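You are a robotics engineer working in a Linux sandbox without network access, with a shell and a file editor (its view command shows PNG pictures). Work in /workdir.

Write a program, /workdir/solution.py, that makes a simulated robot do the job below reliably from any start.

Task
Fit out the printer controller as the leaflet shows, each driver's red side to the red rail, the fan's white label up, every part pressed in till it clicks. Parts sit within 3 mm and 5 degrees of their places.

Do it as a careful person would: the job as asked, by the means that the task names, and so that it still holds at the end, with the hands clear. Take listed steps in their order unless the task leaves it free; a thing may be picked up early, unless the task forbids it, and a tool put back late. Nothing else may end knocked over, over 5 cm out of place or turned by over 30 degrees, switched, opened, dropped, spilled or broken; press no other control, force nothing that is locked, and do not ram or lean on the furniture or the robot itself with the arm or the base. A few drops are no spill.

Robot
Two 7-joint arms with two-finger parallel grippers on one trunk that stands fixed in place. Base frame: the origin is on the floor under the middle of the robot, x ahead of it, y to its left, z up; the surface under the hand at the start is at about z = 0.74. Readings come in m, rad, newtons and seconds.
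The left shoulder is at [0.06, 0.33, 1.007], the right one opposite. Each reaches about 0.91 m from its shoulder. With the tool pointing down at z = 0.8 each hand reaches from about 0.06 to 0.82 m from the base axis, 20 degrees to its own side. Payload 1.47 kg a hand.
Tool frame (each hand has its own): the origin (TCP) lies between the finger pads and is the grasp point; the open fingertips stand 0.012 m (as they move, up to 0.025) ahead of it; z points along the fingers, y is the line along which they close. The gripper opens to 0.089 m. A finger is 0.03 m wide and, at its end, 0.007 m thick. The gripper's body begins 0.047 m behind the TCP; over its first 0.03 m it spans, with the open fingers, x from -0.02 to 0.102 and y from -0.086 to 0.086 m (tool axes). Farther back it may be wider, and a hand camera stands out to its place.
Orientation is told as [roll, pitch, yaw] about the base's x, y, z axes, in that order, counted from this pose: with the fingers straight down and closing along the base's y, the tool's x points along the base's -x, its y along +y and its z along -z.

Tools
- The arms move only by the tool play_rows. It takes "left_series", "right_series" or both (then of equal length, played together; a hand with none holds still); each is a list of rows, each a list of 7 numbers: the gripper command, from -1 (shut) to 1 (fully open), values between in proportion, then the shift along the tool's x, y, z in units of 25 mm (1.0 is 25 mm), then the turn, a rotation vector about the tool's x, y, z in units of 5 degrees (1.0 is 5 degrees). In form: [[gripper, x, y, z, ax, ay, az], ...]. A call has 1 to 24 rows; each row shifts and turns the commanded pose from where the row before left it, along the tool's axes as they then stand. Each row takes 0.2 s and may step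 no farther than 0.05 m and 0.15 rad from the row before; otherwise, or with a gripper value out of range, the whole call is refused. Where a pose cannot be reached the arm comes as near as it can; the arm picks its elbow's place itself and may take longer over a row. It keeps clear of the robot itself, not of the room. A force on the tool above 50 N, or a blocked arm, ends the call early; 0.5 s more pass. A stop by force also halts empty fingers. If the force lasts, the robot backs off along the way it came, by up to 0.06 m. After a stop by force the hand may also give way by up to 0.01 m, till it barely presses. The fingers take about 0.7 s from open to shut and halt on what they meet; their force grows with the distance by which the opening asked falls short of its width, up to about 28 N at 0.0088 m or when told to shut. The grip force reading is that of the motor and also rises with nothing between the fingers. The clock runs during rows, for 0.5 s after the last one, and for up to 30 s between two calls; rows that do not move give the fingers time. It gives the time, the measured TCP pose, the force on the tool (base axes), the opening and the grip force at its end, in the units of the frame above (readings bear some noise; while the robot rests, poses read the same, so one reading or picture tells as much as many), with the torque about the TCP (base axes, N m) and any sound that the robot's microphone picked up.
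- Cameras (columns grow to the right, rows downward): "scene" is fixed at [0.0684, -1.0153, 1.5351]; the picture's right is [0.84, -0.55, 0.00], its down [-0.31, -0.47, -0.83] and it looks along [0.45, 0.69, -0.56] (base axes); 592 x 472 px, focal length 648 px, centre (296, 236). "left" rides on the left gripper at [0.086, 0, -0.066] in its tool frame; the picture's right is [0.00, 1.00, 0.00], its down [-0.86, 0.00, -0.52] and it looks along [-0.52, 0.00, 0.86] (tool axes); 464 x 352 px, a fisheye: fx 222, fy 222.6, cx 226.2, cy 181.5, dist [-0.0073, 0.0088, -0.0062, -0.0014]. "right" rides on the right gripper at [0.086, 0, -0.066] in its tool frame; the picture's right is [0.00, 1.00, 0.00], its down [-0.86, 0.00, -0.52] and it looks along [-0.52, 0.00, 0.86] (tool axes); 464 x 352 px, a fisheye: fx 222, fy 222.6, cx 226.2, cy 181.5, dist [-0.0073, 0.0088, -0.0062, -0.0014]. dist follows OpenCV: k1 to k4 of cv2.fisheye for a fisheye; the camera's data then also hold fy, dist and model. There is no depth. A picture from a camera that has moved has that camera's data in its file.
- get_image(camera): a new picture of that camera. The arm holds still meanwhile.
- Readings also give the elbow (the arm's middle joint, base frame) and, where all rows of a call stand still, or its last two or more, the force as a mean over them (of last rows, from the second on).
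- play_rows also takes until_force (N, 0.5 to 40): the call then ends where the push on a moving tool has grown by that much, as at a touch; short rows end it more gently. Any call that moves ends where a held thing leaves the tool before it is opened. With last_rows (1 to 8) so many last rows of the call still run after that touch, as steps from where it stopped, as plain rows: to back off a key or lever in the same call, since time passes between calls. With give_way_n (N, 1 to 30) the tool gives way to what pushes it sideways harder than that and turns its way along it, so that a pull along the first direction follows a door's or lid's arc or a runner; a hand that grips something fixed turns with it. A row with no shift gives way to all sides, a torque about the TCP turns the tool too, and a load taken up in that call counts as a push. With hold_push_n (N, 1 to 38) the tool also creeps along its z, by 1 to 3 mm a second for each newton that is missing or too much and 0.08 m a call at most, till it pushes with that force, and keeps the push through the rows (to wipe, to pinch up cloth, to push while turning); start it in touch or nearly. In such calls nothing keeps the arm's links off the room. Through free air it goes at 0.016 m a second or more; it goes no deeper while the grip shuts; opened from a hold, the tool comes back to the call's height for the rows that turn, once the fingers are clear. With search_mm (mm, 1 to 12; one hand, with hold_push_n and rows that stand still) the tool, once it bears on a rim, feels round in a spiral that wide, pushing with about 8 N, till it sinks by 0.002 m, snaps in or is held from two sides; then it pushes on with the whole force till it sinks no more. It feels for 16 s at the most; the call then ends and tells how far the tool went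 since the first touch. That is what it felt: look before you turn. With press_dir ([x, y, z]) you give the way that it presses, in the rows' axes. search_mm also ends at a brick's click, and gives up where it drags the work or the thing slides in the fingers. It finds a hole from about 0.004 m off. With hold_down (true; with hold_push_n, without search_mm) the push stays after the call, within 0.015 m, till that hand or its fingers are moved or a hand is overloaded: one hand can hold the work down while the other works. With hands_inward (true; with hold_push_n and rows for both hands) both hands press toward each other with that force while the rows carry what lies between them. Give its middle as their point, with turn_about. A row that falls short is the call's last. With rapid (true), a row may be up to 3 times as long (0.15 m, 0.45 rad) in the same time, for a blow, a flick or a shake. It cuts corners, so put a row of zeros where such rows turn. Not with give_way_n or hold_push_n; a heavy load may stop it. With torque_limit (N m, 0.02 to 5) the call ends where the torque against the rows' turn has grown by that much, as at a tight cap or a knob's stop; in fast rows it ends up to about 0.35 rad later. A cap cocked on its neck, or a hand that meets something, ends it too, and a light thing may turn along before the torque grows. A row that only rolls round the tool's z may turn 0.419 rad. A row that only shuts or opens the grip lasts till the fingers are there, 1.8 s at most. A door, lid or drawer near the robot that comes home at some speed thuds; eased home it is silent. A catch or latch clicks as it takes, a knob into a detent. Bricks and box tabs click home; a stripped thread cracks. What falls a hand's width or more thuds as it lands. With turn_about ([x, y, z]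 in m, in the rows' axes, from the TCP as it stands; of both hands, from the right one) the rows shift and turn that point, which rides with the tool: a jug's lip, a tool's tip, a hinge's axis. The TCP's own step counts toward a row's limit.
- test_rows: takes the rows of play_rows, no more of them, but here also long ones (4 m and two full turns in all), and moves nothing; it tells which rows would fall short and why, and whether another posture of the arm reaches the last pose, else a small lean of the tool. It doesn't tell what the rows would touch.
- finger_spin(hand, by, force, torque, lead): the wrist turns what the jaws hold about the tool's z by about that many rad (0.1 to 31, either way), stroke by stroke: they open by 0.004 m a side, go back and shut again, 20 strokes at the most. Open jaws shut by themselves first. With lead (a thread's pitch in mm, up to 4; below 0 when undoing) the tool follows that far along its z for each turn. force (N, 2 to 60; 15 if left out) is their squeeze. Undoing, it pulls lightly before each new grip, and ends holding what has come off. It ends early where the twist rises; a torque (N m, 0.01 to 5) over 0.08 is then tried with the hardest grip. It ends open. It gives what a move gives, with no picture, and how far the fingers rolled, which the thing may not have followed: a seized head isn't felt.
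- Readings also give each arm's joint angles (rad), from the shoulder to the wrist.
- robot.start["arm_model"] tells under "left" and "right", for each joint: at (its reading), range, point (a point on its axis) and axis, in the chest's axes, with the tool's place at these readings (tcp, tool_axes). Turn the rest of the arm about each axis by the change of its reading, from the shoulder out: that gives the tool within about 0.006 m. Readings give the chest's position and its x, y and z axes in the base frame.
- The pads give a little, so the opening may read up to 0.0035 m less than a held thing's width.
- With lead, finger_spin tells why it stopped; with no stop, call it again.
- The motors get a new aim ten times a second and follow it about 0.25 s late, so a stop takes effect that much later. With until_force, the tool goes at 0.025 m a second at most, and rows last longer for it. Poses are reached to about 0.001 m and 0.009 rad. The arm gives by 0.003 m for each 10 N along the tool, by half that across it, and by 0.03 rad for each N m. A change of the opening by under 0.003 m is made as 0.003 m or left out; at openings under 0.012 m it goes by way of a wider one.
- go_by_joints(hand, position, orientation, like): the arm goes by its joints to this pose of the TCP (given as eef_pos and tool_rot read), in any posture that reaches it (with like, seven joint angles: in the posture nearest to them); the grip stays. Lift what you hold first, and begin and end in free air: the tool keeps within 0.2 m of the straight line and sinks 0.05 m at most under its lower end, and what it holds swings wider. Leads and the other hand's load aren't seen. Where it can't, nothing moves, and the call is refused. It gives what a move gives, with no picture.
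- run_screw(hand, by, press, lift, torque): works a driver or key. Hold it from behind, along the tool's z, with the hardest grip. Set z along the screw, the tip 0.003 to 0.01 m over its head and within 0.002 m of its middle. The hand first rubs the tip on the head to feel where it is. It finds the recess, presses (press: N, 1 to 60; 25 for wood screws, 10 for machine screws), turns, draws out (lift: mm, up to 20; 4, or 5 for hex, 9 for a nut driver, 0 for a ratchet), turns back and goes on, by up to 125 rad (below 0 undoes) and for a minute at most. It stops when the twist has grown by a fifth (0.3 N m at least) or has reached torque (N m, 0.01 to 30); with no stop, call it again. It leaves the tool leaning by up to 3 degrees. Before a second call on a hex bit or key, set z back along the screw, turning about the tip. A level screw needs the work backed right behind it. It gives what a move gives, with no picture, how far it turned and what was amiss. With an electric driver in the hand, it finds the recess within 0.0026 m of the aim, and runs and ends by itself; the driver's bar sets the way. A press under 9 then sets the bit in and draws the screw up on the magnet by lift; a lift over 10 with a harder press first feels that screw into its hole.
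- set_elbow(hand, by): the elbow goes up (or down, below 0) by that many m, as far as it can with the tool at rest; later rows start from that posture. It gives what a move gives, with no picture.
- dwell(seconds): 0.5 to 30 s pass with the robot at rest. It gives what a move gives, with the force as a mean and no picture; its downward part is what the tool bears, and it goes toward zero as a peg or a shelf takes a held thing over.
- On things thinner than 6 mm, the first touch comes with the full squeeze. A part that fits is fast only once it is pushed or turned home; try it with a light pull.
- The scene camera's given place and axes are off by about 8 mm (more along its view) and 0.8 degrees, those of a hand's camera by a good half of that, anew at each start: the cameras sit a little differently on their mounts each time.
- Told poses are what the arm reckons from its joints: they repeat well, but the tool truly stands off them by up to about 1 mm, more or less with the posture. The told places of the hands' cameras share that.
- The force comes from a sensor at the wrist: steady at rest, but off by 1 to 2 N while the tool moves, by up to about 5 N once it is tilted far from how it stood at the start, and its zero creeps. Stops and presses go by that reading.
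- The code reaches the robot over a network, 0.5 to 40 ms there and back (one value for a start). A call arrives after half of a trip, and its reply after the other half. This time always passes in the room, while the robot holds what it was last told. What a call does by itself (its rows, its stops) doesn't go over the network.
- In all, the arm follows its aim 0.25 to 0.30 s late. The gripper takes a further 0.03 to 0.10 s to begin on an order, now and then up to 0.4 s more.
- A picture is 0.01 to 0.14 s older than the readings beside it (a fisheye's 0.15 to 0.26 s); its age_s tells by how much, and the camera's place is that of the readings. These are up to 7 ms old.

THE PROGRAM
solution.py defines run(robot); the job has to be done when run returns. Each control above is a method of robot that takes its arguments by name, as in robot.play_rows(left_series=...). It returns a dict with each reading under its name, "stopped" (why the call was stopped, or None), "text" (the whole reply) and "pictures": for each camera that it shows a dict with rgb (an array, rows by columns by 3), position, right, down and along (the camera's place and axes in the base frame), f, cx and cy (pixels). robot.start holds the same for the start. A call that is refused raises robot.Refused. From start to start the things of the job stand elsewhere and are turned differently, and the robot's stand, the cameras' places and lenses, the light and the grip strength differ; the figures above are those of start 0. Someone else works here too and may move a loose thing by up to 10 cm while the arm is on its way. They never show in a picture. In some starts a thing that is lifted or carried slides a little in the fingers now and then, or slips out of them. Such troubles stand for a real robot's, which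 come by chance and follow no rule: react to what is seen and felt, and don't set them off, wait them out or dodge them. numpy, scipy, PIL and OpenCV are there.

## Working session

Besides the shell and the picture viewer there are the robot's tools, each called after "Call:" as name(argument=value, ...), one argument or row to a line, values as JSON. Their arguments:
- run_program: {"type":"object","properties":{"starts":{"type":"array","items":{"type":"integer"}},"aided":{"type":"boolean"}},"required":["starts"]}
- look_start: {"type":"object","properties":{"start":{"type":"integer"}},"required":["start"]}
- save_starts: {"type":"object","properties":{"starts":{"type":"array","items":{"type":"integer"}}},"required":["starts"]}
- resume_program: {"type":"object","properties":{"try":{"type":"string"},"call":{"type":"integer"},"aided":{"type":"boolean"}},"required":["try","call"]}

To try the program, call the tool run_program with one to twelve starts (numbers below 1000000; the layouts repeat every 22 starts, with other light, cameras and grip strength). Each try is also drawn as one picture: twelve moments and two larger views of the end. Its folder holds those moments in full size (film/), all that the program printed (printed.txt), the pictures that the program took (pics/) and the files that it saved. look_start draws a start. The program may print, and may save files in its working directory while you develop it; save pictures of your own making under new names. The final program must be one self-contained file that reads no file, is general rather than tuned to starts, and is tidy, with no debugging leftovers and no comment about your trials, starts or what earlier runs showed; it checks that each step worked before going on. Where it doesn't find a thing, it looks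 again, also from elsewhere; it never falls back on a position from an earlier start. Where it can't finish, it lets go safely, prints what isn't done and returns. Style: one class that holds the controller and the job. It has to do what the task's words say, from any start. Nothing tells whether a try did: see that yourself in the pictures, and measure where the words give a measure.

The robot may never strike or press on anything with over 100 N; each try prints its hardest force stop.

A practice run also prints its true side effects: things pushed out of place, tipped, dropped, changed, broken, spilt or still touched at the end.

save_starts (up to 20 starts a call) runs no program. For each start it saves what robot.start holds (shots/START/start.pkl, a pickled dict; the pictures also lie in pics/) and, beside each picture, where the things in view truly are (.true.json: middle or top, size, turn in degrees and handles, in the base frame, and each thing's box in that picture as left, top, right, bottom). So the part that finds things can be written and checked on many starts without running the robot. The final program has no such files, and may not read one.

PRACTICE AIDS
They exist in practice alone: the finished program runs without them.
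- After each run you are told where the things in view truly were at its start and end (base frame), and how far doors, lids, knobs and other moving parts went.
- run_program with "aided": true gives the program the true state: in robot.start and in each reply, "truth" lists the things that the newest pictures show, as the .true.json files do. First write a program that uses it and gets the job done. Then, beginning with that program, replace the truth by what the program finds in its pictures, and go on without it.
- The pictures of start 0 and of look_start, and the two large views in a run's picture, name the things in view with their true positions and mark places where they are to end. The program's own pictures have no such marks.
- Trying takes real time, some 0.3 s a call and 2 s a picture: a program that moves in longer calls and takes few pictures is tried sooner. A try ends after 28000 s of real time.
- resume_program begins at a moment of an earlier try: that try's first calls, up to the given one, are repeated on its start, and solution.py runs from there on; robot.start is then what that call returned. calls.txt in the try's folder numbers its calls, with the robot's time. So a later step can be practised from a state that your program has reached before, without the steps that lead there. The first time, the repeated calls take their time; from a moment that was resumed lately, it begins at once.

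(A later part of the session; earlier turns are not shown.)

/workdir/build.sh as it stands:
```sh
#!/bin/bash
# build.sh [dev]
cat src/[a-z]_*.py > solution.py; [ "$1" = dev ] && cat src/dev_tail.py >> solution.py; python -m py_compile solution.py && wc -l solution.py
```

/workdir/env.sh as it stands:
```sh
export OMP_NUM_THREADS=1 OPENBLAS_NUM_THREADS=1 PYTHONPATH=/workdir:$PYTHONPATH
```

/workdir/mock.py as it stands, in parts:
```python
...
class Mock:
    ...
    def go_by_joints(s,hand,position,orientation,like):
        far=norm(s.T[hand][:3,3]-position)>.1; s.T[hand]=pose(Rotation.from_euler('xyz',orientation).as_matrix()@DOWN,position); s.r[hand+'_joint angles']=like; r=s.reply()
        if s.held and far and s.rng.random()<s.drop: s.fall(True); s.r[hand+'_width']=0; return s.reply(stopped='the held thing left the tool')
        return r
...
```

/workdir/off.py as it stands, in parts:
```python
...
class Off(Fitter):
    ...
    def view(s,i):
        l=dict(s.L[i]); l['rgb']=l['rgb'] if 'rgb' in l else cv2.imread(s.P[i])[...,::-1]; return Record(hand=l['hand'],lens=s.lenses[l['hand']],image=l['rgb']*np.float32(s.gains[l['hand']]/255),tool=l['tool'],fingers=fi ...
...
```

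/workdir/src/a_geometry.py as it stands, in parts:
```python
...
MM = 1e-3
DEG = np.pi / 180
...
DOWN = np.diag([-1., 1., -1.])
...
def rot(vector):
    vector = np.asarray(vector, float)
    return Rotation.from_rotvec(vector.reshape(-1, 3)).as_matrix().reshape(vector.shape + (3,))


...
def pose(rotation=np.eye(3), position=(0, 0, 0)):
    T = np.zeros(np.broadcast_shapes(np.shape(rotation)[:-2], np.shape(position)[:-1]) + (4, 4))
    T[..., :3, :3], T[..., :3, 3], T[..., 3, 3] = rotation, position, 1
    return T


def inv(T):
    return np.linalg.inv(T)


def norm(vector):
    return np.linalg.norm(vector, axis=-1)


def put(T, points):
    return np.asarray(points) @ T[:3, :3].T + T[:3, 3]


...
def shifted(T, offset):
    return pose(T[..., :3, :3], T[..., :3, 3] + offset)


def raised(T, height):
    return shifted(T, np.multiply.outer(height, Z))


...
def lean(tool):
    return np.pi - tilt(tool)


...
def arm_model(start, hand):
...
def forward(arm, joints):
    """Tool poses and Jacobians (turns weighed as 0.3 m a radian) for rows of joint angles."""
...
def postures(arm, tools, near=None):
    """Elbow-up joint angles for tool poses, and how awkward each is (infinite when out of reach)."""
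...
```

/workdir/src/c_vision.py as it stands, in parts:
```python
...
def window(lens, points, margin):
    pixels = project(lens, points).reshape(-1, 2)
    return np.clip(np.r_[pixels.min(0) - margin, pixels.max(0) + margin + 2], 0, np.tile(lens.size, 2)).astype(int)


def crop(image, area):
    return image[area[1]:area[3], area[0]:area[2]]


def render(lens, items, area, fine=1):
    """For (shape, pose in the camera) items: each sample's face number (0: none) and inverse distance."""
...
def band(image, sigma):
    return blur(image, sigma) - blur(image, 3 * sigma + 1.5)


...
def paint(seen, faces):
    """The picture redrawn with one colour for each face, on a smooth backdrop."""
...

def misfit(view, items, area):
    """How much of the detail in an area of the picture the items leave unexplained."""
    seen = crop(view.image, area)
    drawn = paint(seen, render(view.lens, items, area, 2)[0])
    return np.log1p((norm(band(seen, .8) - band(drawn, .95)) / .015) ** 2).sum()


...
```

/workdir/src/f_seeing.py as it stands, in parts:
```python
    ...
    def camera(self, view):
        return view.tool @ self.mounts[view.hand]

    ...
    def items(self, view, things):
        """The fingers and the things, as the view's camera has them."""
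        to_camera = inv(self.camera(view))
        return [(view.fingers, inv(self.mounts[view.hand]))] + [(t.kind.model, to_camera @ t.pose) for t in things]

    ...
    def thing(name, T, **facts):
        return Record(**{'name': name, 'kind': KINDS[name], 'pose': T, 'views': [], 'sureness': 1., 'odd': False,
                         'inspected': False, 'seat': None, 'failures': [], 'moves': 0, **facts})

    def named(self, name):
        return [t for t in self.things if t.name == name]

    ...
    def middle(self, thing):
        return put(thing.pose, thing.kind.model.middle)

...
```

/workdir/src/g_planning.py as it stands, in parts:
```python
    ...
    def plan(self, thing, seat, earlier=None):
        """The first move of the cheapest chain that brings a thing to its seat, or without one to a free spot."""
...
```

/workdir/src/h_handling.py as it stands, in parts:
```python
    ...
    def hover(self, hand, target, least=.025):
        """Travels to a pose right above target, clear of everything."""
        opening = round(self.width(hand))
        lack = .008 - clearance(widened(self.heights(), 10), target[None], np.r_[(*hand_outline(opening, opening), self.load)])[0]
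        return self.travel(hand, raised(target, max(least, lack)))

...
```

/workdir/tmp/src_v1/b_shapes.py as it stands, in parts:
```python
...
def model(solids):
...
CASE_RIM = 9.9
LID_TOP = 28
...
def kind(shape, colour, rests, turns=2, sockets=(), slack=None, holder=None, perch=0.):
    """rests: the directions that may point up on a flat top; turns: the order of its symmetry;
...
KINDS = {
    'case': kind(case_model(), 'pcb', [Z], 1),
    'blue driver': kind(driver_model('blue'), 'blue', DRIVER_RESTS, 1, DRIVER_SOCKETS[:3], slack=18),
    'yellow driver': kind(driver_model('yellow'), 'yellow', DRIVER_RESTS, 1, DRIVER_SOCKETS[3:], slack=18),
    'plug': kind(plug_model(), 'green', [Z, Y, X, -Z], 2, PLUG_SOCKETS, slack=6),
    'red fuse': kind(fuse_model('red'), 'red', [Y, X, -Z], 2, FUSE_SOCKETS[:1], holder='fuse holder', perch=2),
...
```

View /workdir/tmp/a.png

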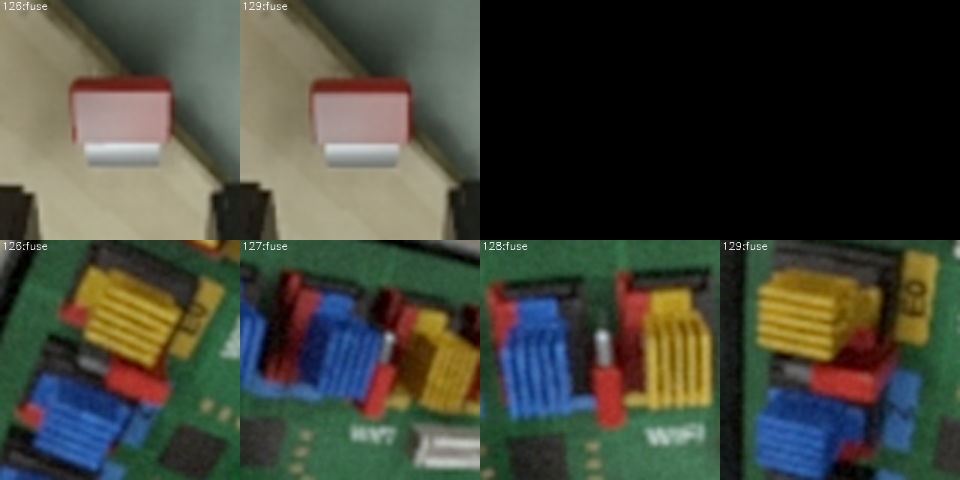

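```bash
cd /workdir; . ./env.sh; cat >> off.py <<'E'
def restore(f,e):
    """set f.things from an event record; returns the subject"""
    f.mounts,f.gains,f.board,f.ground,f.table=f.D['state']; f.things=[]; sub=None; f.held=None
    for name,T,odd,ins,seat,held,me in e[3]:
        t=f.thing(name,T,odd=odd,inspected=ins,seat=seat and Record(base=seat[0],pose=seat[1])); f.things.append(t)
        if me: sub=t
        if held: f.held=t
    return sub
def seat_of(f,name):
    n=sum(bool(t.seat) for t in f.named(name)); base,h=('lid',LID_TOP) if name=='fan' else ('case',CASE_RIM if name=='lid' else .5)
    return Record(base=base,pose=pose(position=np.array([*KINDS[name].sockets[n],h])*MM))
E
cat > t9.py <<'E'
from off import *
class F(Off):
    def tool(s,h): return s.T if hasattr(s,'T') else super().tool(h)
    def joints(s,h): return s.J
    def width(s,h): return 20
    def line(s,h,T,**k): s.T=T; s.J=postures(s.arms[h],T[None],s.J)[0][0]; return True
    def swing(s,h,T,J):
        P=forward(s.arms[h],s.J+np.outer(np.linspace(0,1,21),J-s.J))[0]
        print('   swing',s.T[:3,3],s.J,'->',T[:3,3],J,'low %.3f'%P[:,2,3].min(), 'lean',lean(P[::5])/DEG); s.T,s.J=T,J; return True
for n in (132,135,138,139,146,150):
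    f=F('runs/016_start%d/log.pkl'%n); t=restore(f,f.D['ev'][-1]); f.parked={'left'}
    m=f.plan(t,seat_of(f,t.name)); print(n,m.hand,m.end[:2,3])
    f.T=raised(t.pose@m.grasp,.03); f.J=postures(f.arms[m.hand],f.T[None])[0][0]; f.held=t; f.load=put(inv(m.grasp),t.kind.hull)
    f.hover(m.hand,m.end@m.grasp)
E
python t9.py
```

```text
132 right [0.4  0.24]
   swing [ 0.74 -0.32  0.84] [ 0.12  0.6  -0.    1.81 -1.81  0.58  2.27] -> [0.38 0.24 0.85] [ 1.21  0.64 -0.01  1.61 -0.75  0.82 -1.44] low 0.842 lean [57.7  54.39 49.06 41.85 33.  ]
135 right [ 0.39 -0.25]
   swing [ 0.55 -0.33  0.84] [-0.1   0.09  0.    2.53  2.44  0.57 -2.76] -> [ 0.5  -0.15  0.87] [ 0.07  0.18  0.    2.3   1.21  0.97 -1.39] low 0.842 lean [57.69 60.15 59.88 56.86 51.48]
   swing [ 0.5  -0.15  0.87] [ 0.07  0.18  0.    2.3   1.21  0.97 -1.39] -> [ 0.41 -0.25  0.85] [ 0.24  0.26 -0.    2.07 -0.01  1.38 -0.02] low 0.840 lean [51.48 44.51 37.34 32.42 33.  ]
138 right [0.51 0.16]
   swing [0.46 0.25 0.86] [ 1.2   0.8  -0.    1.47 -1.33  1.    2.11] -> [0.48 0.16 0.86] [ 0.97  0.55 -0.02  1.72 -0.7   0.68 -1.68] low 0.847 lean [59.99 51.37 43.27 35.98 30.  ]
139 right [0.38 0.24]
   swing [ 0.4  -0.06  0.89] [ 0.84 -0.09  0.    2.44 -0.69  0.76 -1.38] -> [0.38 0.22 0.89] [ 1.06  0.48 -0.01  2.26  0.01 -0.59 -0.  ] low 0.865 lean [27.7  21.75 29.67 43.03 57.  ]
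146 right [ 0.4  -0.24]
   swing [ 0.62 -0.19  0.86] [ 0.51  0.41 -0.    2.04 -1.37  0.91  2.27] -> [ 0.41 -0.22  0.86] [ 0.5   0.22 -0.    2.1  -0.31  1.37 -0.4 ] low 0.859 lean [54.99 49.94 43.94 38.3  35.  ]
150 right [ 0.65 -0.01]
   swing [ 0.56 -0.01  0.89] [ 0.91  0.82 -0.    1.31 -0.92  1.6   2.26] -> [ 0.63 -0.01  0.89] [ 0.57  0.45 -0.02  1.83 -0.59  0.48 -2.11] low 0.855 lean [60.   47.53 36.55 29.57 30.  ]
```

```bash
cd /workdir; . ./env.sh; cat > exp8.py <<'E'
def run(robot):
    import pickle
    np.set_printoptions(suppress=True,precision=3)
    r=robot.start; hand='right'; J0=np.array(r[hand+'_joint angles']); p0=np.array(r[hand+'_eef_pos']); o0=r[hand+'_tool_rot']
    print(J0,p0,o0,'arm_model' in r, r['left_eef_pos'])
    def go(p,o,like,tag):
        try: q=robot.go_by_joints(hand=hand,position=list(map(float,p)),orientation=list(map(float,o)),**({} if like is None else dict(like=list(map(float,like))))); print(tag,'ok',np.array(q[hand+'_joint angles']),q['stopped'],q['clock']); return True
        except robot.Refused as e: print(tag,'REFUSED',e); return False
    o=Rotation.from_matrix(rot(-120*DEG*Z)@rot(57*DEG*Y)).as_euler('xyz'); L=np.array([1.06,.48,0,2.26,.01,-.59,0])
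    for tag,p,like in (('same',[.38,.22,p0[2]],L),('+3',[.38,.22,p0[2]+.03],L),('+8',[.38,.22,p0[2]+.08],L),('-3',[.38,.22,p0[2]-.03],L),('x',[.41,.22,p0[2]],L),('y',[.38,.18,p0[2]],L),('nolike',[.38,.22,p0[2]],None)):
        if go(p,o,like,tag): go(p0,o0,J0,'   back')
E
cat src/a_geometry.py exp8.py > solution.py
```

```text
(no output)
```

Call:
resume_program(
  try="016_start139",
  call=96,
)

```text
start 139: the program ran to its end; ended at 197 s after 8 calls; force stops 0; side effects: cb driver is still touched; picture: runs/017_start139/film.png
truly, at the start (base frame, m): controller case middle [0.549, -0.04, 0.762], turned -90.0 degrees; driver module middle [0.658, -0.368, 0.76], turned -157.0 degrees; driver module middle [0.411, -0.07, 0.748], turned 156.0 degrees; driver module middle [0.599, -0.362, 0.76], turned -5.0 degrees; driver module middle [0.458, -0.059, 0.753], turned -174.0 degrees; driver module middle [0.643, -0.327, 0.76], turned -20.0 degrees; terminal plug middle [0.738, -0.237, 0.758], turned -139.0 degrees; terminal plug middle [0.535, -0.343, 0.758], turned 87.0 degrees; terminal plug middle [0.5, -0.317, 0.758], turned 71.0 degrees; flat fuse middle [0.424, 0.11, 0.743], turned 47.0 degrees; flat fuse middle [0.508, 0.243, 0.755], turned 42.0 degrees; wifi module middle [0.504, 0.195, 0.767], turned -90.0 degrees; controller lid middle [0.66, 0.158, 0.774], turned 57.0 degrees; lid fan middle [0.665, 0.002, 0.762], turned -139.0 degrees; controller kit board middle [0.609, -0.04, 0.75], turned -90.0 degrees
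truly, at the end (base frame, m): controller case middle [0.549, -0.04, 0.762], turned -90.0 degrees; driver module middle [0.658, -0.368, 0.76], turned -157.0 degrees; driver module middle [0.411, -0.07, 0.872], turned 155.0 degrees; driver module middle [0.599, -0.362, 0.76], turned -5.0 degrees; driver module middle [0.458, -0.059, 0.753], turned -174.0 degrees; driver module middle [0.643, -0.327, 0.76], turned -20.0 degrees; terminal plug middle [0.738, -0.237, 0.758], turned -139.0 degrees; terminal plug middle [0.535, -0.343, 0.758], turned 87.0 degrees; terminal plug middle [0.5, -0.317, 0.758], turned 71.0 degrees; flat fuse middle [0.424, 0.11, 0.743], turned 47.0 degrees; flat fuse middle [0.508, 0.243, 0.755], turned 42.0 degrees; wifi module middle [0.504, 0.195, 0.767], turned -90.0 degrees; controller lid middle [0.66, 0.158, 0.774], turned 57.0 degrees; lid fan middle [0.665, 0.002, 0.762], turned -139.0 degrees; controller kit board middle [0.609, -0.04, 0.75], turned -90.0 degrees
[ 0.771 -0.098  0.07   2.449 -0.695  0.763 -1.372] [ 0.398 -0.064  0.893] [-0.002, -0.489, -0.422] True [0.3302, 0.5599, 1.0595]
same REFUSED it found no way there; nothing moved
+3 REFUSED it found no way there; nothing moved
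+8 REFUSED it found no way there; nothing moved
-3 REFUSED it found no way there; nothing moved
x REFUSED it found no way there; nothing moved
y REFUSED it found no way there; nothing moved
nolike ok [ 0.567  0.552  0.623  2.231  0.387 -0.623 -0.548] None 193.7
   back ok [ 0.682 -0.098  0.159  2.449 -0.682  0.761 -1.379] None 197.1
```

```bash
cd /workdir; . ./env.sh; cat > exp8.py <<'E'
def run(robot):
    np.set_printoptions(suppress=True,precision=2)
    r=robot.start; hand='right'; J0=np.array(r[hand+'_joint angles']); p0=np.array(r[hand+'_eef_pos']); o0=r[hand+'_tool_rot']; arm=arm_model(r,hand)
    def go(p,o,like,tag):
        try: q=robot.go_by_joints(hand=hand,position=list(map(float,p)),orientation=list(map(float,o)),**({} if like is None else dict(like=list(map(float,like))))); print(tag,'ok',np.array(q[hand+'_joint angles']),like,q['right_elbow']); return True
        except robot.Refused as e: print(tag,'REFUSED',like); return False
    def goj(J,tag):
        T=forward(arm,J[None])[0][0]; return go(T[:3,3],Rotation.from_matrix(T[:3,:3]@DOWN).as_euler('xyz'),J,tag)
    B=pose(rot(-120*DEG*Z)@rot(57*DEG*Y)@DOWN,[.38,.22,p0[2]]); L=postures(arm,B[None])[0][0]
    goj(L,'direct')
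    for s in (.25,.5,.75,.9,1): goj(J0+s*(L-J0),'%.2f'%s)
    goj(J0,'back')
E
cat src/a_geometry.py exp8.py > solution.py
```

```text
(no output)
```

Call:
resume_program(
  try="016_start139",
  call=96,
)

```text
start 139: the program ran to its end; ended at 196 s after 7 calls; force stops 0; side effects: cb driver is still touched; picture: runs/018_start139/film.png
truly, at the start (base frame, m): controller case middle [0.549, -0.04, 0.762], turned -90.0 degrees; driver module middle [0.658, -0.368, 0.76], turned -157.0 degrees; driver module middle [0.411, -0.07, 0.748], turned 156.0 degrees; driver module middle [0.599, -0.362, 0.76], turned -5.0 degrees; driver module middle [0.458, -0.059, 0.753], turned -174.0 degrees; driver module middle [0.643, -0.327, 0.76], turned -20.0 degrees; terminal plug middle [0.738, -0.237, 0.758], turned -139.0 degrees; terminal plug middle [0.535, -0.343, 0.758], turned 87.0 degrees; terminal plug middle [0.5, -0.317, 0.758], turned 71.0 degrees; flat fuse middle [0.424, 0.11, 0.743], turned 47.0 degrees; flat fuse middle [0.508, 0.243, 0.755], turned 42.0 degrees; wifi module middle [0.504, 0.195, 0.767], turned -90.0 degrees; controller lid middle [0.66, 0.158, 0.774], turned 57.0 degrees; lid fan middle [0.665, 0.002, 0.762], turned -139.0 degrees; controller kit board middle [0.609, -0.04, 0.75], turned -90.0 degrees
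truly, at the end (base frame, m): controller case middle [0.549, -0.04, 0.762], turned -90.0 degrees; driver module middle [0.658, -0.368, 0.76], turned -157.0 degrees; driver module middle [0.39, 0.238, 0.878], turned -120.0 degrees; driver module middle [0.599, -0.362, 0.76], turned -5.0 degrees; driver module middle [0.458, -0.059, 0.753], turned -174.0 degrees; driver module middle [0.643, -0.327, 0.76], turned -20.0 degrees; terminal plug middle [0.738, -0.237, 0.758], turned -139.0 degrees; terminal plug middle [0.535, -0.343, 0.758], turned 87.0 degrees; terminal plug middle [0.5, -0.317, 0.758], turned 71.0 degrees; flat fuse middle [0.424, 0.11, 0.743], turned 47.0 degrees; flat fuse middle [0.508, 0.243, 0.755], turned 42.0 degrees; wifi module middle [0.504, 0.195, 0.767], turned -90.0 degrees; controller lid middle [0.66, 0.158, 0.774], turned 57.0 degrees; lid fan middle [0.665, 0.002, 0.762], turned -139.0 degrees; controller kit board middle [0.609, -0.04, 0.75], turned -90.0 degrees
direct REFUSED [ 1.04  0.46  0.    2.26 -0.01 -0.58  0.  ]
0.25 ok [ 0.79  0.04  0.1   2.4  -0.53  0.43 -1.03] [ 0.84  0.04  0.05  2.4  -0.52  0.43 -1.03] [0.102, -0.2799, 1.2969]
0.50 ok [ 0.89  0.19  0.05  2.35 -0.37  0.09 -0.67] [ 0.9   0.18  0.04  2.35 -0.35  0.09 -0.69] [0.1239, -0.2461, 1.285]
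0.75 ok [ 0.96  0.33  0.03  2.31 -0.17 -0.25 -0.35] [ 0.97  0.32  0.02  2.31 -0.18 -0.24 -0.34] [0.1409, -0.212, 1.268]
0.90 ok [ 0.97  0.41  0.07  2.28 -0.03 -0.44 -0.19] [ 1.01  0.41  0.01  2.28 -0.08 -0.44 -0.14] [0.15, -0.192, 1.255]
1.00 ok [ 1.01  0.46  0.03  2.26 -0.01 -0.58 -0.01] [ 1.04  0.46  0.    2.26 -0.01 -0.58  0.  ] [0.1531, -0.1781, 1.2451]
back REFUSED [ 0.77 -0.1   0.07  2.45 -0.69  0.76 -1.37]
```

```bash
cd /workdir; . ./env.sh; cat > tg.py <<'E'
from off import *
import collections
def gain(f,t,v):
    area=window(v.lens,put(inv(f.camera(v))@t.pose,t.kind.model.points),2)
    if min(area[2:]-area[:2])<6: return None
    others=f.items(v,[o for o in f.others(t)]); own=f.items(v,[t])[1:]
    faces=render(v.lens,own+others,area)[0]; m=(faces>0)&(faces<=len(t.kind.model.planes))
    if m.sum()<30: return None
    a,b=misfit(v,others,area),misfit(v,own+others,area)
    return (a-b)/m.sum(),(a-b)/np.sqrt(m.sum()),(a-b)/a
R=collections.defaultdict(list)
for n in sys.argv[1:]:
    f=Off('runs/016_start%s/log.pkl'%n); tr=[]
    for e in f.D['ev']:
        if e[0] not in('track','track lost','inspect','confirm'): continue
        t=restore(f,e)
        if t is None or t.kind.large: continue
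        i=e[2]-1; v=f.view(i); c=[k for k in f.L[i]['truth'] if 'size' in k and t.name.split()[-1].replace('module','wifi') in k['name']]
        if not c and 'holder' not in t.name: continue
        err=min([norm(k['centre']-f.middle(t)) for k in c],default=0)
        g=gain(f,t,v)
        if g is None: continue
        incase=norm(f.middle(t)-f.named('case')[0].pose[:3,3])<.09
        key=t.name.split()[-1]+('-case' if incase else '')
        R[key,'true' if err<.003 else 'wrong' if err>.012 else 'near'].append(g)
        if err<.003 and len(R[key,'shift'])<len(R[key,'true']):
            t.pose=shifted(t.pose,rot(np.random.rand()*7*Z)@X*.028); g=gain(f,t,v)
            if g: R[key,'shift'].append(g)
for k in sorted(R):
    a=np.array(R[k])
    if len(a): print(k,len(a),*[np.percentile(a[:,j],[0,10,50,90,100]) for j in (0,2)])
E
python tg.py 134 142 151 152 147 138
```

```text
('driver', 'near') 2 [-2.42 -2.37 -2.16 -1.95 -1.9 ] [-1.02 -0.99 -0.86 -0.74 -0.71]
('driver', 'shift') 128 [-2.85 -1.2  -0.42 -0.16  1.01] [-7.11 -1.99 -0.64 -0.06  0.08]
('driver', 'true') 128 [-0.99 -0.08  0.52  1.02  1.34] [-0.49 -0.03  0.18  0.32  0.51]
('driver', 'wrong') 7 [-1.21 -1.04 -0.59  1.38  3.84] [-1.6  -1.38 -0.59 -0.05  0.03]
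('driver-case', 'near') 2 [1.62 1.72 2.12 2.53 2.63] [0.35 0.36 0.41 0.45 0.46]
('driver-case', 'shift') 30 [-4.6  -3.9  -1.97 -0.89 -0.51] [-5.3  -3.93 -0.86 -0.23 -0.1 ]
('driver-case', 'true') 30 [1.39 1.49 1.9  2.37 2.66] [0.23 0.3  0.37 0.46 0.47]
('fan', 'shift') 2 [-1.76 -1.71 -1.54 -1.37 -1.32] [-1.39 -1.36 -1.24 -1.11 -1.08]
('fan', 'true') 2 [0.35 0.37 0.48 0.58 0.61] [0.16 0.17 0.21 0.25 0.26]
('fan-case', 'shift') 1 [-0.44 -0.44 -0.44 -0.44 -0.44] [-0.14 -0.14 -0.14 -0.14 -0.14]
('fan-case', 'true') 1 [2.71 2.71 2.71 2.71 2.71] [0.56 0.56 0.56 0.56 0.56]
('fuse', 'shift') 78 [-4.57 -1.58 -0.37 -0.15 -0.09] [-13.74  -4.46  -0.75  -0.29  -0.12]
('fuse', 'true') 80 [-0.73 -0.42  0.24  1.03  1.48] [-0.25 -0.14  0.09  0.33  0.48]
('fuse-case', 'near') 3 [0.35 0.45 0.87 1.52 1.68] [0.02 0.03 0.1  0.17 0.19]
('fuse-case', 'shift') 16 [-2.05 -1.91 -0.72  0.03  0.31] [-0.58 -0.43 -0.16  0.01  0.04]
('fuse-case', 'true') 17 [0.88 1.15 2.41 3.52 3.79] [0.11 0.14 0.29 0.39 0.46]
('holder', 'shift') 30 [-2.15 -1.09 -0.38 -0.09  0.32] [-2.17 -0.89 -0.23 -0.04  0.2 ]
('holder', 'true') 32 [-1.84 -0.77  0.68  2.12  3.41] [-0.68 -0.39  0.17  0.47  0.54]
('module', 'shift') 8 [-0.54 -0.49 -0.23  2.1   5.53] [-1.73 -1.45 -0.36  0.1   0.12]
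('module', 'true') 8 [0.16 0.68 1.37 2.12 2.23] [0.03 0.15 0.26 0.45 0.49]
('module', 'wrong') 1 [-1.38 -1.38 -1.38 -1.38 -1.38] [-0.98 -0.98 -0.98 -0.98 -0.98]
('module-case', 'shift') 1 [-2.13 -2.13 -2.13 -2.13 -2.13] [-0.25 -0.25 -0.25 -0.25 -0.25]
('module-case', 'true') 1 [3.93 3.93 3.93 3.93 3.93] [0.43 0.43 0.43 0.43 0.43]
('plug', 'near') 1 [-1.9 -1.9 -1.9 -1.9 -1.9] [-0.98 -0.98 -0.98 -0.98 -0.98]
('plug', 'shift') 94 [-2.46 -1.03 -0.41 -0.12  1.26] [-13.48  -2.52  -0.69  -0.05   0.06]
('plug', 'true') 97 [-0.72  0.19  0.61  0.92  1.36] [-0.26  0.09  0.24  0.34  0.42]
('plug', 'wrong') 1 [-0.75 -0.75 -0.75 -0.75 -0.75] [-0.3 -0.3 -0.3 -0.3 -0.3]
('plug-case', 'shift') 27 [-2.7  -2.5  -1.57 -0.27  0.2 ] [-1.33 -0.93 -0.43 -0.06  0.04]
('plug-case', 'true') 27 [1.8  1.98 2.36 2.95 3.41] [0.36 0.4  0.43 0.48 0.57]
```

```bash
cd /workdir; . ./env.sh; python - <<'E'
s=open('tg.py').read()
s=s.replace("def gain(","""def misfit(view, items, area):
    seen = crop(view.image, area)
    drawn = paint(seen, render(view.lens, items, area, 2)[0]+1)
    return np.log1p((norm(band(seen, .8) - band(drawn, .95)) / .015) ** 2).sum()
def gain(""").replace("[0,10,50,90,100]) for j in (0,2)","[0,5,50,95,100]) for j in (0,2)")
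open('tg.py','w').write(s)
E
python tg.py 134 142 151 152 147 138
```

```text
('driver', 'near') 2 [-1.17 -1.15 -0.95 -0.75 -0.72] [-0.28 -0.28 -0.23 -0.18 -0.17]
('driver', 'shift') 128 [-1.67 -1.2  -0.54 -0.02  0.58] [-2.1  -1.48 -0.36 -0.01  0.05]
('driver', 'true') 128 [0.03 1.23 2.23 2.83 3.39] [0.01 0.25 0.42 0.52 0.56]
('driver', 'wrong') 7 [-0.87 -0.74 -0.12  2.65  3.76] [-0.37 -0.35 -0.09  0.02  0.02]
('driver-case', 'near') 2 [1.62 1.67 2.12 2.58 2.63] [0.35 0.35 0.41 0.46 0.46]
('driver-case', 'shift') 30 [-3.93 -3.75 -1.71  0.08  0.34] [-2.63 -2.49 -0.54  0.    0.04]
('driver-case', 'true') 30 [1.39 1.43 1.9  2.46 2.66] [0.23 0.28 0.37 0.47 0.47]
('fan', 'shift') 2 [-0.95 -0.92 -0.72 -0.51 -0.48] [-0.41 -0.41 -0.36 -0.32 -0.32]
('fan', 'true') 2 [1.81 1.83 1.97 2.11 2.13] [0.46 0.46 0.49 0.52 0.52]
('fan-case', 'shift') 1 [-0.75 -0.75 -0.75 -0.75 -0.75] [-0.33 -0.33 -0.33 -0.33 -0.33]
('fan-case', 'true') 1 [2.71 2.71 2.71 2.71 2.71] [0.56 0.56 0.56 0.56 0.56]
('fuse', 'shift') 79 [-1.35 -0.99 -0.21 -0.    0.51] [-1.64 -1.01 -0.19 -0.01  0.08]
('fuse', 'true') 80 [0.22 0.27 1.72 3.25 3.82] [0.05 0.06 0.32 0.61 0.64]
('fuse-case', 'near') 3 [0.35 0.4  0.85 1.59 1.68] [0.02 0.02 0.1  0.18 0.19]
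('fuse-case', 'shift') 17 [-1.83 -1.62 -0.69  0.41  0.62] [-0.49 -0.38 -0.12  0.12  0.13]
('fuse-case', 'true') 17 [0.88 1.04 2.71 3.73 3.79] [0.11 0.12 0.29 0.47 0.5 ]
('holder', 'shift') 32 [-2.11 -1.45 -0.2   2.05  3.47] [-1.18 -0.54 -0.15  0.15  0.17]
('holder', 'true') 32 [-0.7  -0.38  2.57  5.7   6.12] [-1.08 -0.04  0.32  0.58  0.6 ]
('module', 'shift') 6 [-0.64 -0.6  -0.25 -0.01  0.  ] [-0.76 -0.64 -0.14 -0.01  0.  ]
('module', 'true') 8 [0.67 0.9  1.58 3.86 3.87] [0.1  0.12 0.24 0.58 0.59]
('module', 'wrong') 1 [-0.97 -0.97 -0.97 -0.97 -0.97] [-0.3 -0.3 -0.3 -0.3 -0.3]
('module-case', 'shift') 1 [-0.67 -0.67 -0.67 -0.67 -0.67] [-0.49 -0.49 -0.49 -0.49 -0.49]
('module-case', 'true') 1 [3.93 3.93 3.93 3.93 3.93] [0.43 0.43 0.43 0.43 0.43]
('plug', 'near') 1 [-1.1 -1.1 -1.1 -1.1 -1.1] [-0.29 -0.29 -0.29 -0.29 -0.29]
('plug', 'shift') 95 [-1.84 -1.14 -0.39  0.14  1.32] [-1.56 -0.97 -0.27  0.02  0.07]
('plug', 'true') 97 [0.79 1.03 1.94 2.51 2.79] [0.16 0.26 0.42 0.54 0.56]
('plug', 'wrong') 1 [0.26 0.26 0.26 0.26 0.26] [0.06 0.06 0.06 0.06 0.06]
('plug-case', 'shift') 27 [-3.43 -3.22 -1.6  -0.73 -0.34] [-1.65 -1.38 -0.48 -0.16 -0.15]
('plug-case', 'true') 27 [1.8  1.87 2.36 3.05 3.41] [0.36 0.37 0.43 0.52 0.57]
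```

```bash
cd /workdir; . ./env.sh; cat ed.py; cp -r src tmp/src_v2; grep -n -B6 -A3 "press 38" runs/016_start152/log.txt | cut -c1-130 | head -24; cat mock.py | cut -c1-260
```

```text
def sub(file,*pairs):
    p='/workdir/src/'+file; s=open(p).read()
    for a,b in zip(pairs[::2],pairs[1::2]):
        assert s.count(a)==1,(file,s.count(a),a); s=s.replace(a,b)
    open(p,'w').write(s)
def method(file,name,new):
    import re
    p='/workdir/src/'+file; s=open(p).read()
    m=re.search(r'^    def %s\(.*?(?=^\n    (def |@|# ---)|^\n\n|\Z)'%name,s,re.S|re.M); assert m,name
    open(p,'w').write(s[:m.start()]+new.lstrip('\n')+s[m.end():])
142-[444/68]   track case@[604  17 762] t0 s2.1 TRUE[0.7 0.3 0.2] t0 moved [ 0.2 -0.6 -0.2] [-0.   0.  -0.5] s1.8 a11000
143-[447/68]   lower [0.2 0.  6.6] [ 0.  -0.   0.1] F [-0.9  0.1 -0.2] stop w14.0
144-[448/68]   press 10 [ 0.1 -0.2  6.6] [ 0.2 -0.  -0.4] F [-0.7 -0.2  9. ] 
145-[449/68]   press 18 [ 0.  -0.4  6.5] [ 0.6 -0.2 -0.4] F [-0.6 -0.2 17. ] 
146-[450/68]   press 27 [-0.4 -1.5  5.6] [ 0.8 -0.6 -0. ] F [-1.3 -1.  24.4] 
147-[451/68]   press 33 [-0.4 -1.8  5.3] [ 1.  -0.6 -0. ] F [-1.7 -1.8 31.9] 
148:[452/68]   press 38 [-0.4 -2.1  4.8] [ 1.5 -0.9  0.1] F [-0.1 -1.1 36.8] 
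149-[457/69]   slide [ 0.1 -1.4 -0.2] TRUE[ 0.1 -1.4  0.9] t18
150-[457/69]   track case@[602  17 762] t0 s2.1 TRUE[1.1 0.1 0.4] t0 moved [-1.6 -0.3  0.2] [-0.1 -0.  -1. ] s2.0 a11266
151-[460/69]   lower [-0.  -0.4  5.6] [ 0.1  0.1 -0.1] F [-1.5 -0.1 -0.7] stop w14.0
152-[461/69]   press 10 [-0.3  0.4  5.5] [ 0.5 -0.4 -0.1] F [-2.4 -0.8  8.8] 
153-[462/69]   press 18 [-0.4  0.3  5.5] [ 0.6 -0.6 -0.1] F [-1.8 -0.6 16.5] 
154-[463/69]   press 27 [-0.6  0.1  5.4] [ 1.  -1.  -0.1] F [-2.5 -1.1 25.4] 
155-[464/69]   press 33 [-0.7 -0.1  5.3] [ 1.3 -1.2 -0.1] F [-2.3 -0.7 31.8] 
156:[465/69]   press 38 [-0.3 -0.5  5.2] [ 1.7 -1.3 -0.2] F [-1.6 -1.7 37.6] 
157-[466/69] SET ASIDE yellow driver w14.0
158-[472/69]   lower [-0.1  0.6  0.8] [ 0.1 -0.1  0.3] F [-0.8 -0.3 -0.7] stop w14.0
159-[476/70]   set down yellow driver@[ 397 -244  751] t0 s2.4 TRUE[ 0.3 -0.7  0.2] t0 ok [-3.7 -4.7 -0.4] 0:t0 -419:t0 -637:t0 -8
# kinematic mock robot: mock.py LAYOUT[:dropchance[:seed]] ...  (needs ./build.sh dev) -> tmp/mock_startN/log.txt
import sys,os,json,glob,contextlib
exec(compile(open('/workdir/solution.py').read(),'/workdir/solution.py','exec'))
NAMES={'controller case':['case'],'driver module':['blue driver']*3+['yellow driver']*2,'terminal plug':['plug']*3,'flat fuse':['red fuse','blue fuse'],'wifi module':['wifi module'],'controller lid':['lid'],'lid fan':['fan']}
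def layout(n):
    tr={}
    for p in [p for m in (n,n+22) for p in glob.glob('/workdir/shots/%d/pics/*.true.json'%m)]:
        d=json.load(open(p))
        for k in (d if isinstance(d,list) else d['things']):
            if 'size' in k: tr[k['name'],tuple(k['centre'])]=k
    for p in glob.glob('/workdir/runs/*_start*/log.pkl'):
        if int(p.split('start')[1].split('/')[0])%22==n and int(p.split('/')[3][:3])>=12 and len(tr)<15:
            for l in pickle.load(open(p,'rb'))['log'][:8]:
                for k in l['truth'] or []:
                    if 'size' in k and not any(a==k['name'] and norm(np.subtract(b,k['centre']))<.004 for a,b in tr): tr[k['name'],tuple(k['centre'])]=k
    return list(tr.values())
class Mock:
    class Refused(Exception): pass
    def __init__(s,n,drop,seed):
        s.rng=np.random.default_rng(seed); s.drop=drop; s.r=dict(pickle.load(open('/workdir/runs/014_start137/log.pkl','rb'))['start']); s.start=dict(s.r)
        f=s.f=Fitter(s); s.T={h:f.tool(h) for h in SIDE}; s.held=None; s.things=[]; left={k:list(v) for k,v in NAMES.items()}; L=layout(n)
        b=[k for k in L if 'board' in k['name']][0]; f.board=pose(rot(b['yaw']*DEG*Z),[*b['centre'][:2],.752])
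        for k in L:
            if left.get(k['name']):
                name=left[k['name']].pop(0); R=rot(k['yaw']*DEG*Z); R=rot(-k['tilt']*DEG*Y)@R if name=='case' else R@rot(s.rng.choice([-1,1])*k['tilt']*DEG*X)
                s.things.append(f.thing(name,pose(R,k['centre']-R@KINDS[name].model.middle),true=k['name'],on=None))
        print('missing',sum(left.values(),[]))
        s.fixed=[(KINDS[a].model,f.board@pose(position=[x*MM,y*MM,0])) for a,P in HOLDERS.items() for x,y in P]
        s.fixed+=[(model([box('wood',span(660),span(280),(-12,0))]),f.board),(model([box('white',span(420),(168,360),(-12,253),[((0,-2.1,1),(0,168,-12))])]),f.board)]
    def reply(s,**k):
        for h in SIDE:
            s.r[h+'_eef_pos']=s.T[h][:3,3].tolist(); s.r[h+'_tool_rot']=Rotation.from_matrix(s.T[h][:3,:3]@DOWN).as_euler('xyz').tolist()
        if s.held: s.held[0].pose=s.T[s.held[1]]@s.held[2]
        for t in s.things*2:
            if t.on and not(s.held and s.held[0] is t): t.pose=t.on[0].pose@t.on[1]
        return {**s.r,'stopped':None,'heard':None,**k}
    def fall(s,far):
        t=s.held[0]; s.held=None; k=t.kind; m=s.f.middle(t)
        if t.on or k.holder and not far and tilt(t.pose)<.2 and s.f.on_board(m): return
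        up=max([u*q for u in k.rests for q in ([1,1,1],[-1,-1,1])],key=lambda u:t.pose[2,:3]@u); R=aligning(t.pose[:3,:3]@up,Z)@t.pose[:3,:3]
        if far and not k.large: m=m+np.r_[s.rng.normal(0,.015,2),0]; R=rot(s.rng.uniform(0,6)*Z)@aligning(k.rests[1],Z)
        g=np.zeros(MAP_SIZE,np.float32)+TABLE; z=max(TABLE+.012*s.f.on_board(m),stamped(g,[o for o in s.things if o is not t])[cells(m)])
        t.pose=resting(k.model,R,np.r_[m[:2],z])
    def go_by_joints(s,hand,position,orientation,like):
        far=norm(s.T[hand][:3,3]-position)>.1; s.T[hand]=pose(Rotation.from_euler('xyz',orientation).as_matrix()@DOWN,position); s.r[hand+'_joint angles']=like; r=s.reply()
        if s.held and far and s.rng.random()<s.drop: s.fall(True); s.r[hand+'_width']=0; return s.reply(stopped='the held thing left the tool')
        return r
    def play_rows(s,hold_push_n=0,**k):
        h='left' if 'left_series' in k else 'right'; rows=np.array(k[h+'_series']); w=(rows[0,0]+1)*44.5
        assert norm(rows[:,1:4]).max()<=2 and norm(rows[:,4:]).max()*5*DEG<=.15
        for r in rows: s.T[h]=s.T[h]@twist(r[1:]*np.repeat([.025,5*DEG],3))
        s.r[h+'_joint angles']=postures(s.f.arms[h],s.T[h][None],np.array(s.r[h+'_joint angles']))[0][0].tolist(); s.reply()
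        if w>1:
            if s.held and s.held[1]==h: s.fall(False)
        elif not s.held:
            for t in s.things:
                if norm(s.f.middle(t)-s.T[h][:3,3])>.11 or s.r[h+'_width']==0: continue
                p=put(inv(s.T[h])@t.pose,shell([np.transpose(c[[0,7]])/MM for c in t.kind.model.corners],1.5))/MM
                p=p[(abs(p[:,0])<15)&(p[:,2]<24.6)&(abs(p[:,1])<s.r[h+'_width']*500)]
                if len(p): w=np.ptp(p[:,1]); s.held=(t,h,inv(s.T[h])@t.pose); t.on=None; break
        else: w=s.r[h+'_width']/MM
        s.r[h+'_width']=w*MM
        if hold_push_n>20 and s.held:
            t=s.held[0]; b=[o for o in s.things if o.name==('lid' if t.name=='fan' else 'case')][0]; t.pose=raised(t.pose,.002); t.on=(b,inv(b.pose)@t.pose); s.held=(t,h,inv(s.T[h])@t.pose); return s.reply(heard='snap')
        return s.reply()
    def get_image(s,camera):
        lens=s.f.lenses[camera]; C=inv(s.T[camera]@s.f.mounts[camera]); it=[(finger_model(s.r[camera+'_width']/MM),inv(s.f.mounts[camera]))]+[(m,C@T) for m,T in s.fixed+[(t.kind.model,t.pose) for t in s.things]]
        col=np.vstack([[PALETTE['table']]]+[np.array(list(PALETTE.values()))[m.materials]*(.8+.2*(m.planes[:,:3]@(inv(C)@T)[:3,:3].T@[.2,.3,.93]))[:,None] for m,T in it])
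        im=blur(halve(np.float32(col)[render(lens,it,np.r_[0,0,lens.size],2)[0]]),.6); im=np.uint8(np.clip(im+s.rng.normal(0,.006,im.shape),0,1)*255)
        return s.reply(pictures={camera:dict(rgb=im)},truth=[dict(name=t.true,centre=s.f.middle(t),size=0,tilt=round(tilt(t.pose)/DEG),yaw=0) for t in s.things])
for a in sys.argv[1:]:
    n,drop,seed=(list(map(float,a.split(':')))+[0,0])[:3]; d='/workdir/tmp/mock_start%d'%(n+22*seed); os.makedirs(d,exist_ok=True); os.chdir(d)
    with open('printed.txt','w') as o,contextlib.redirect_stdout(o): run(Mock(int(n),drop,int(seed)))
```

```bash
cd /workdir; ls; wc -l src/*.py
```

```text
__pycache__
ba.py
base.py
build.sh
core.py
dims.py
ed.py
env.sh
exp1.py
exp2.py
exp3.py
exp4.py
exp5.py
exp6.py
exp7.py
exp8.py
kin.py
lay.py
lib.py
lib2.py
m5.py
mk.sh
mock.py
mont.py
off.py
pal.py
pics
rep.py
runs
shapes.py
sheet.py
shots
show.py
solution.py
src
start0
t1.py
t2.py
t3.py
t4.py
t5.py
t6.py
t7.py
t8.py
t9.py
tc.py
tdry.py
tg.py
ti.py
ti2.py
ti3.py
tmp
tp.py
tpl.py
ts.py
two.sh
up.py
vis.py
  149 src/a_geometry.py
  198 src/b_shapes.py
  188 src/c_vision.py
   43 src/d_grasps.py
   41 src/dev_gather.py
   57 src/dev_tail.py
  152 src/e_robot.py
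  366 src/f_seeing.py
  152 src/g_planning.py
  311 src/h_handling.py
 1657 total
```

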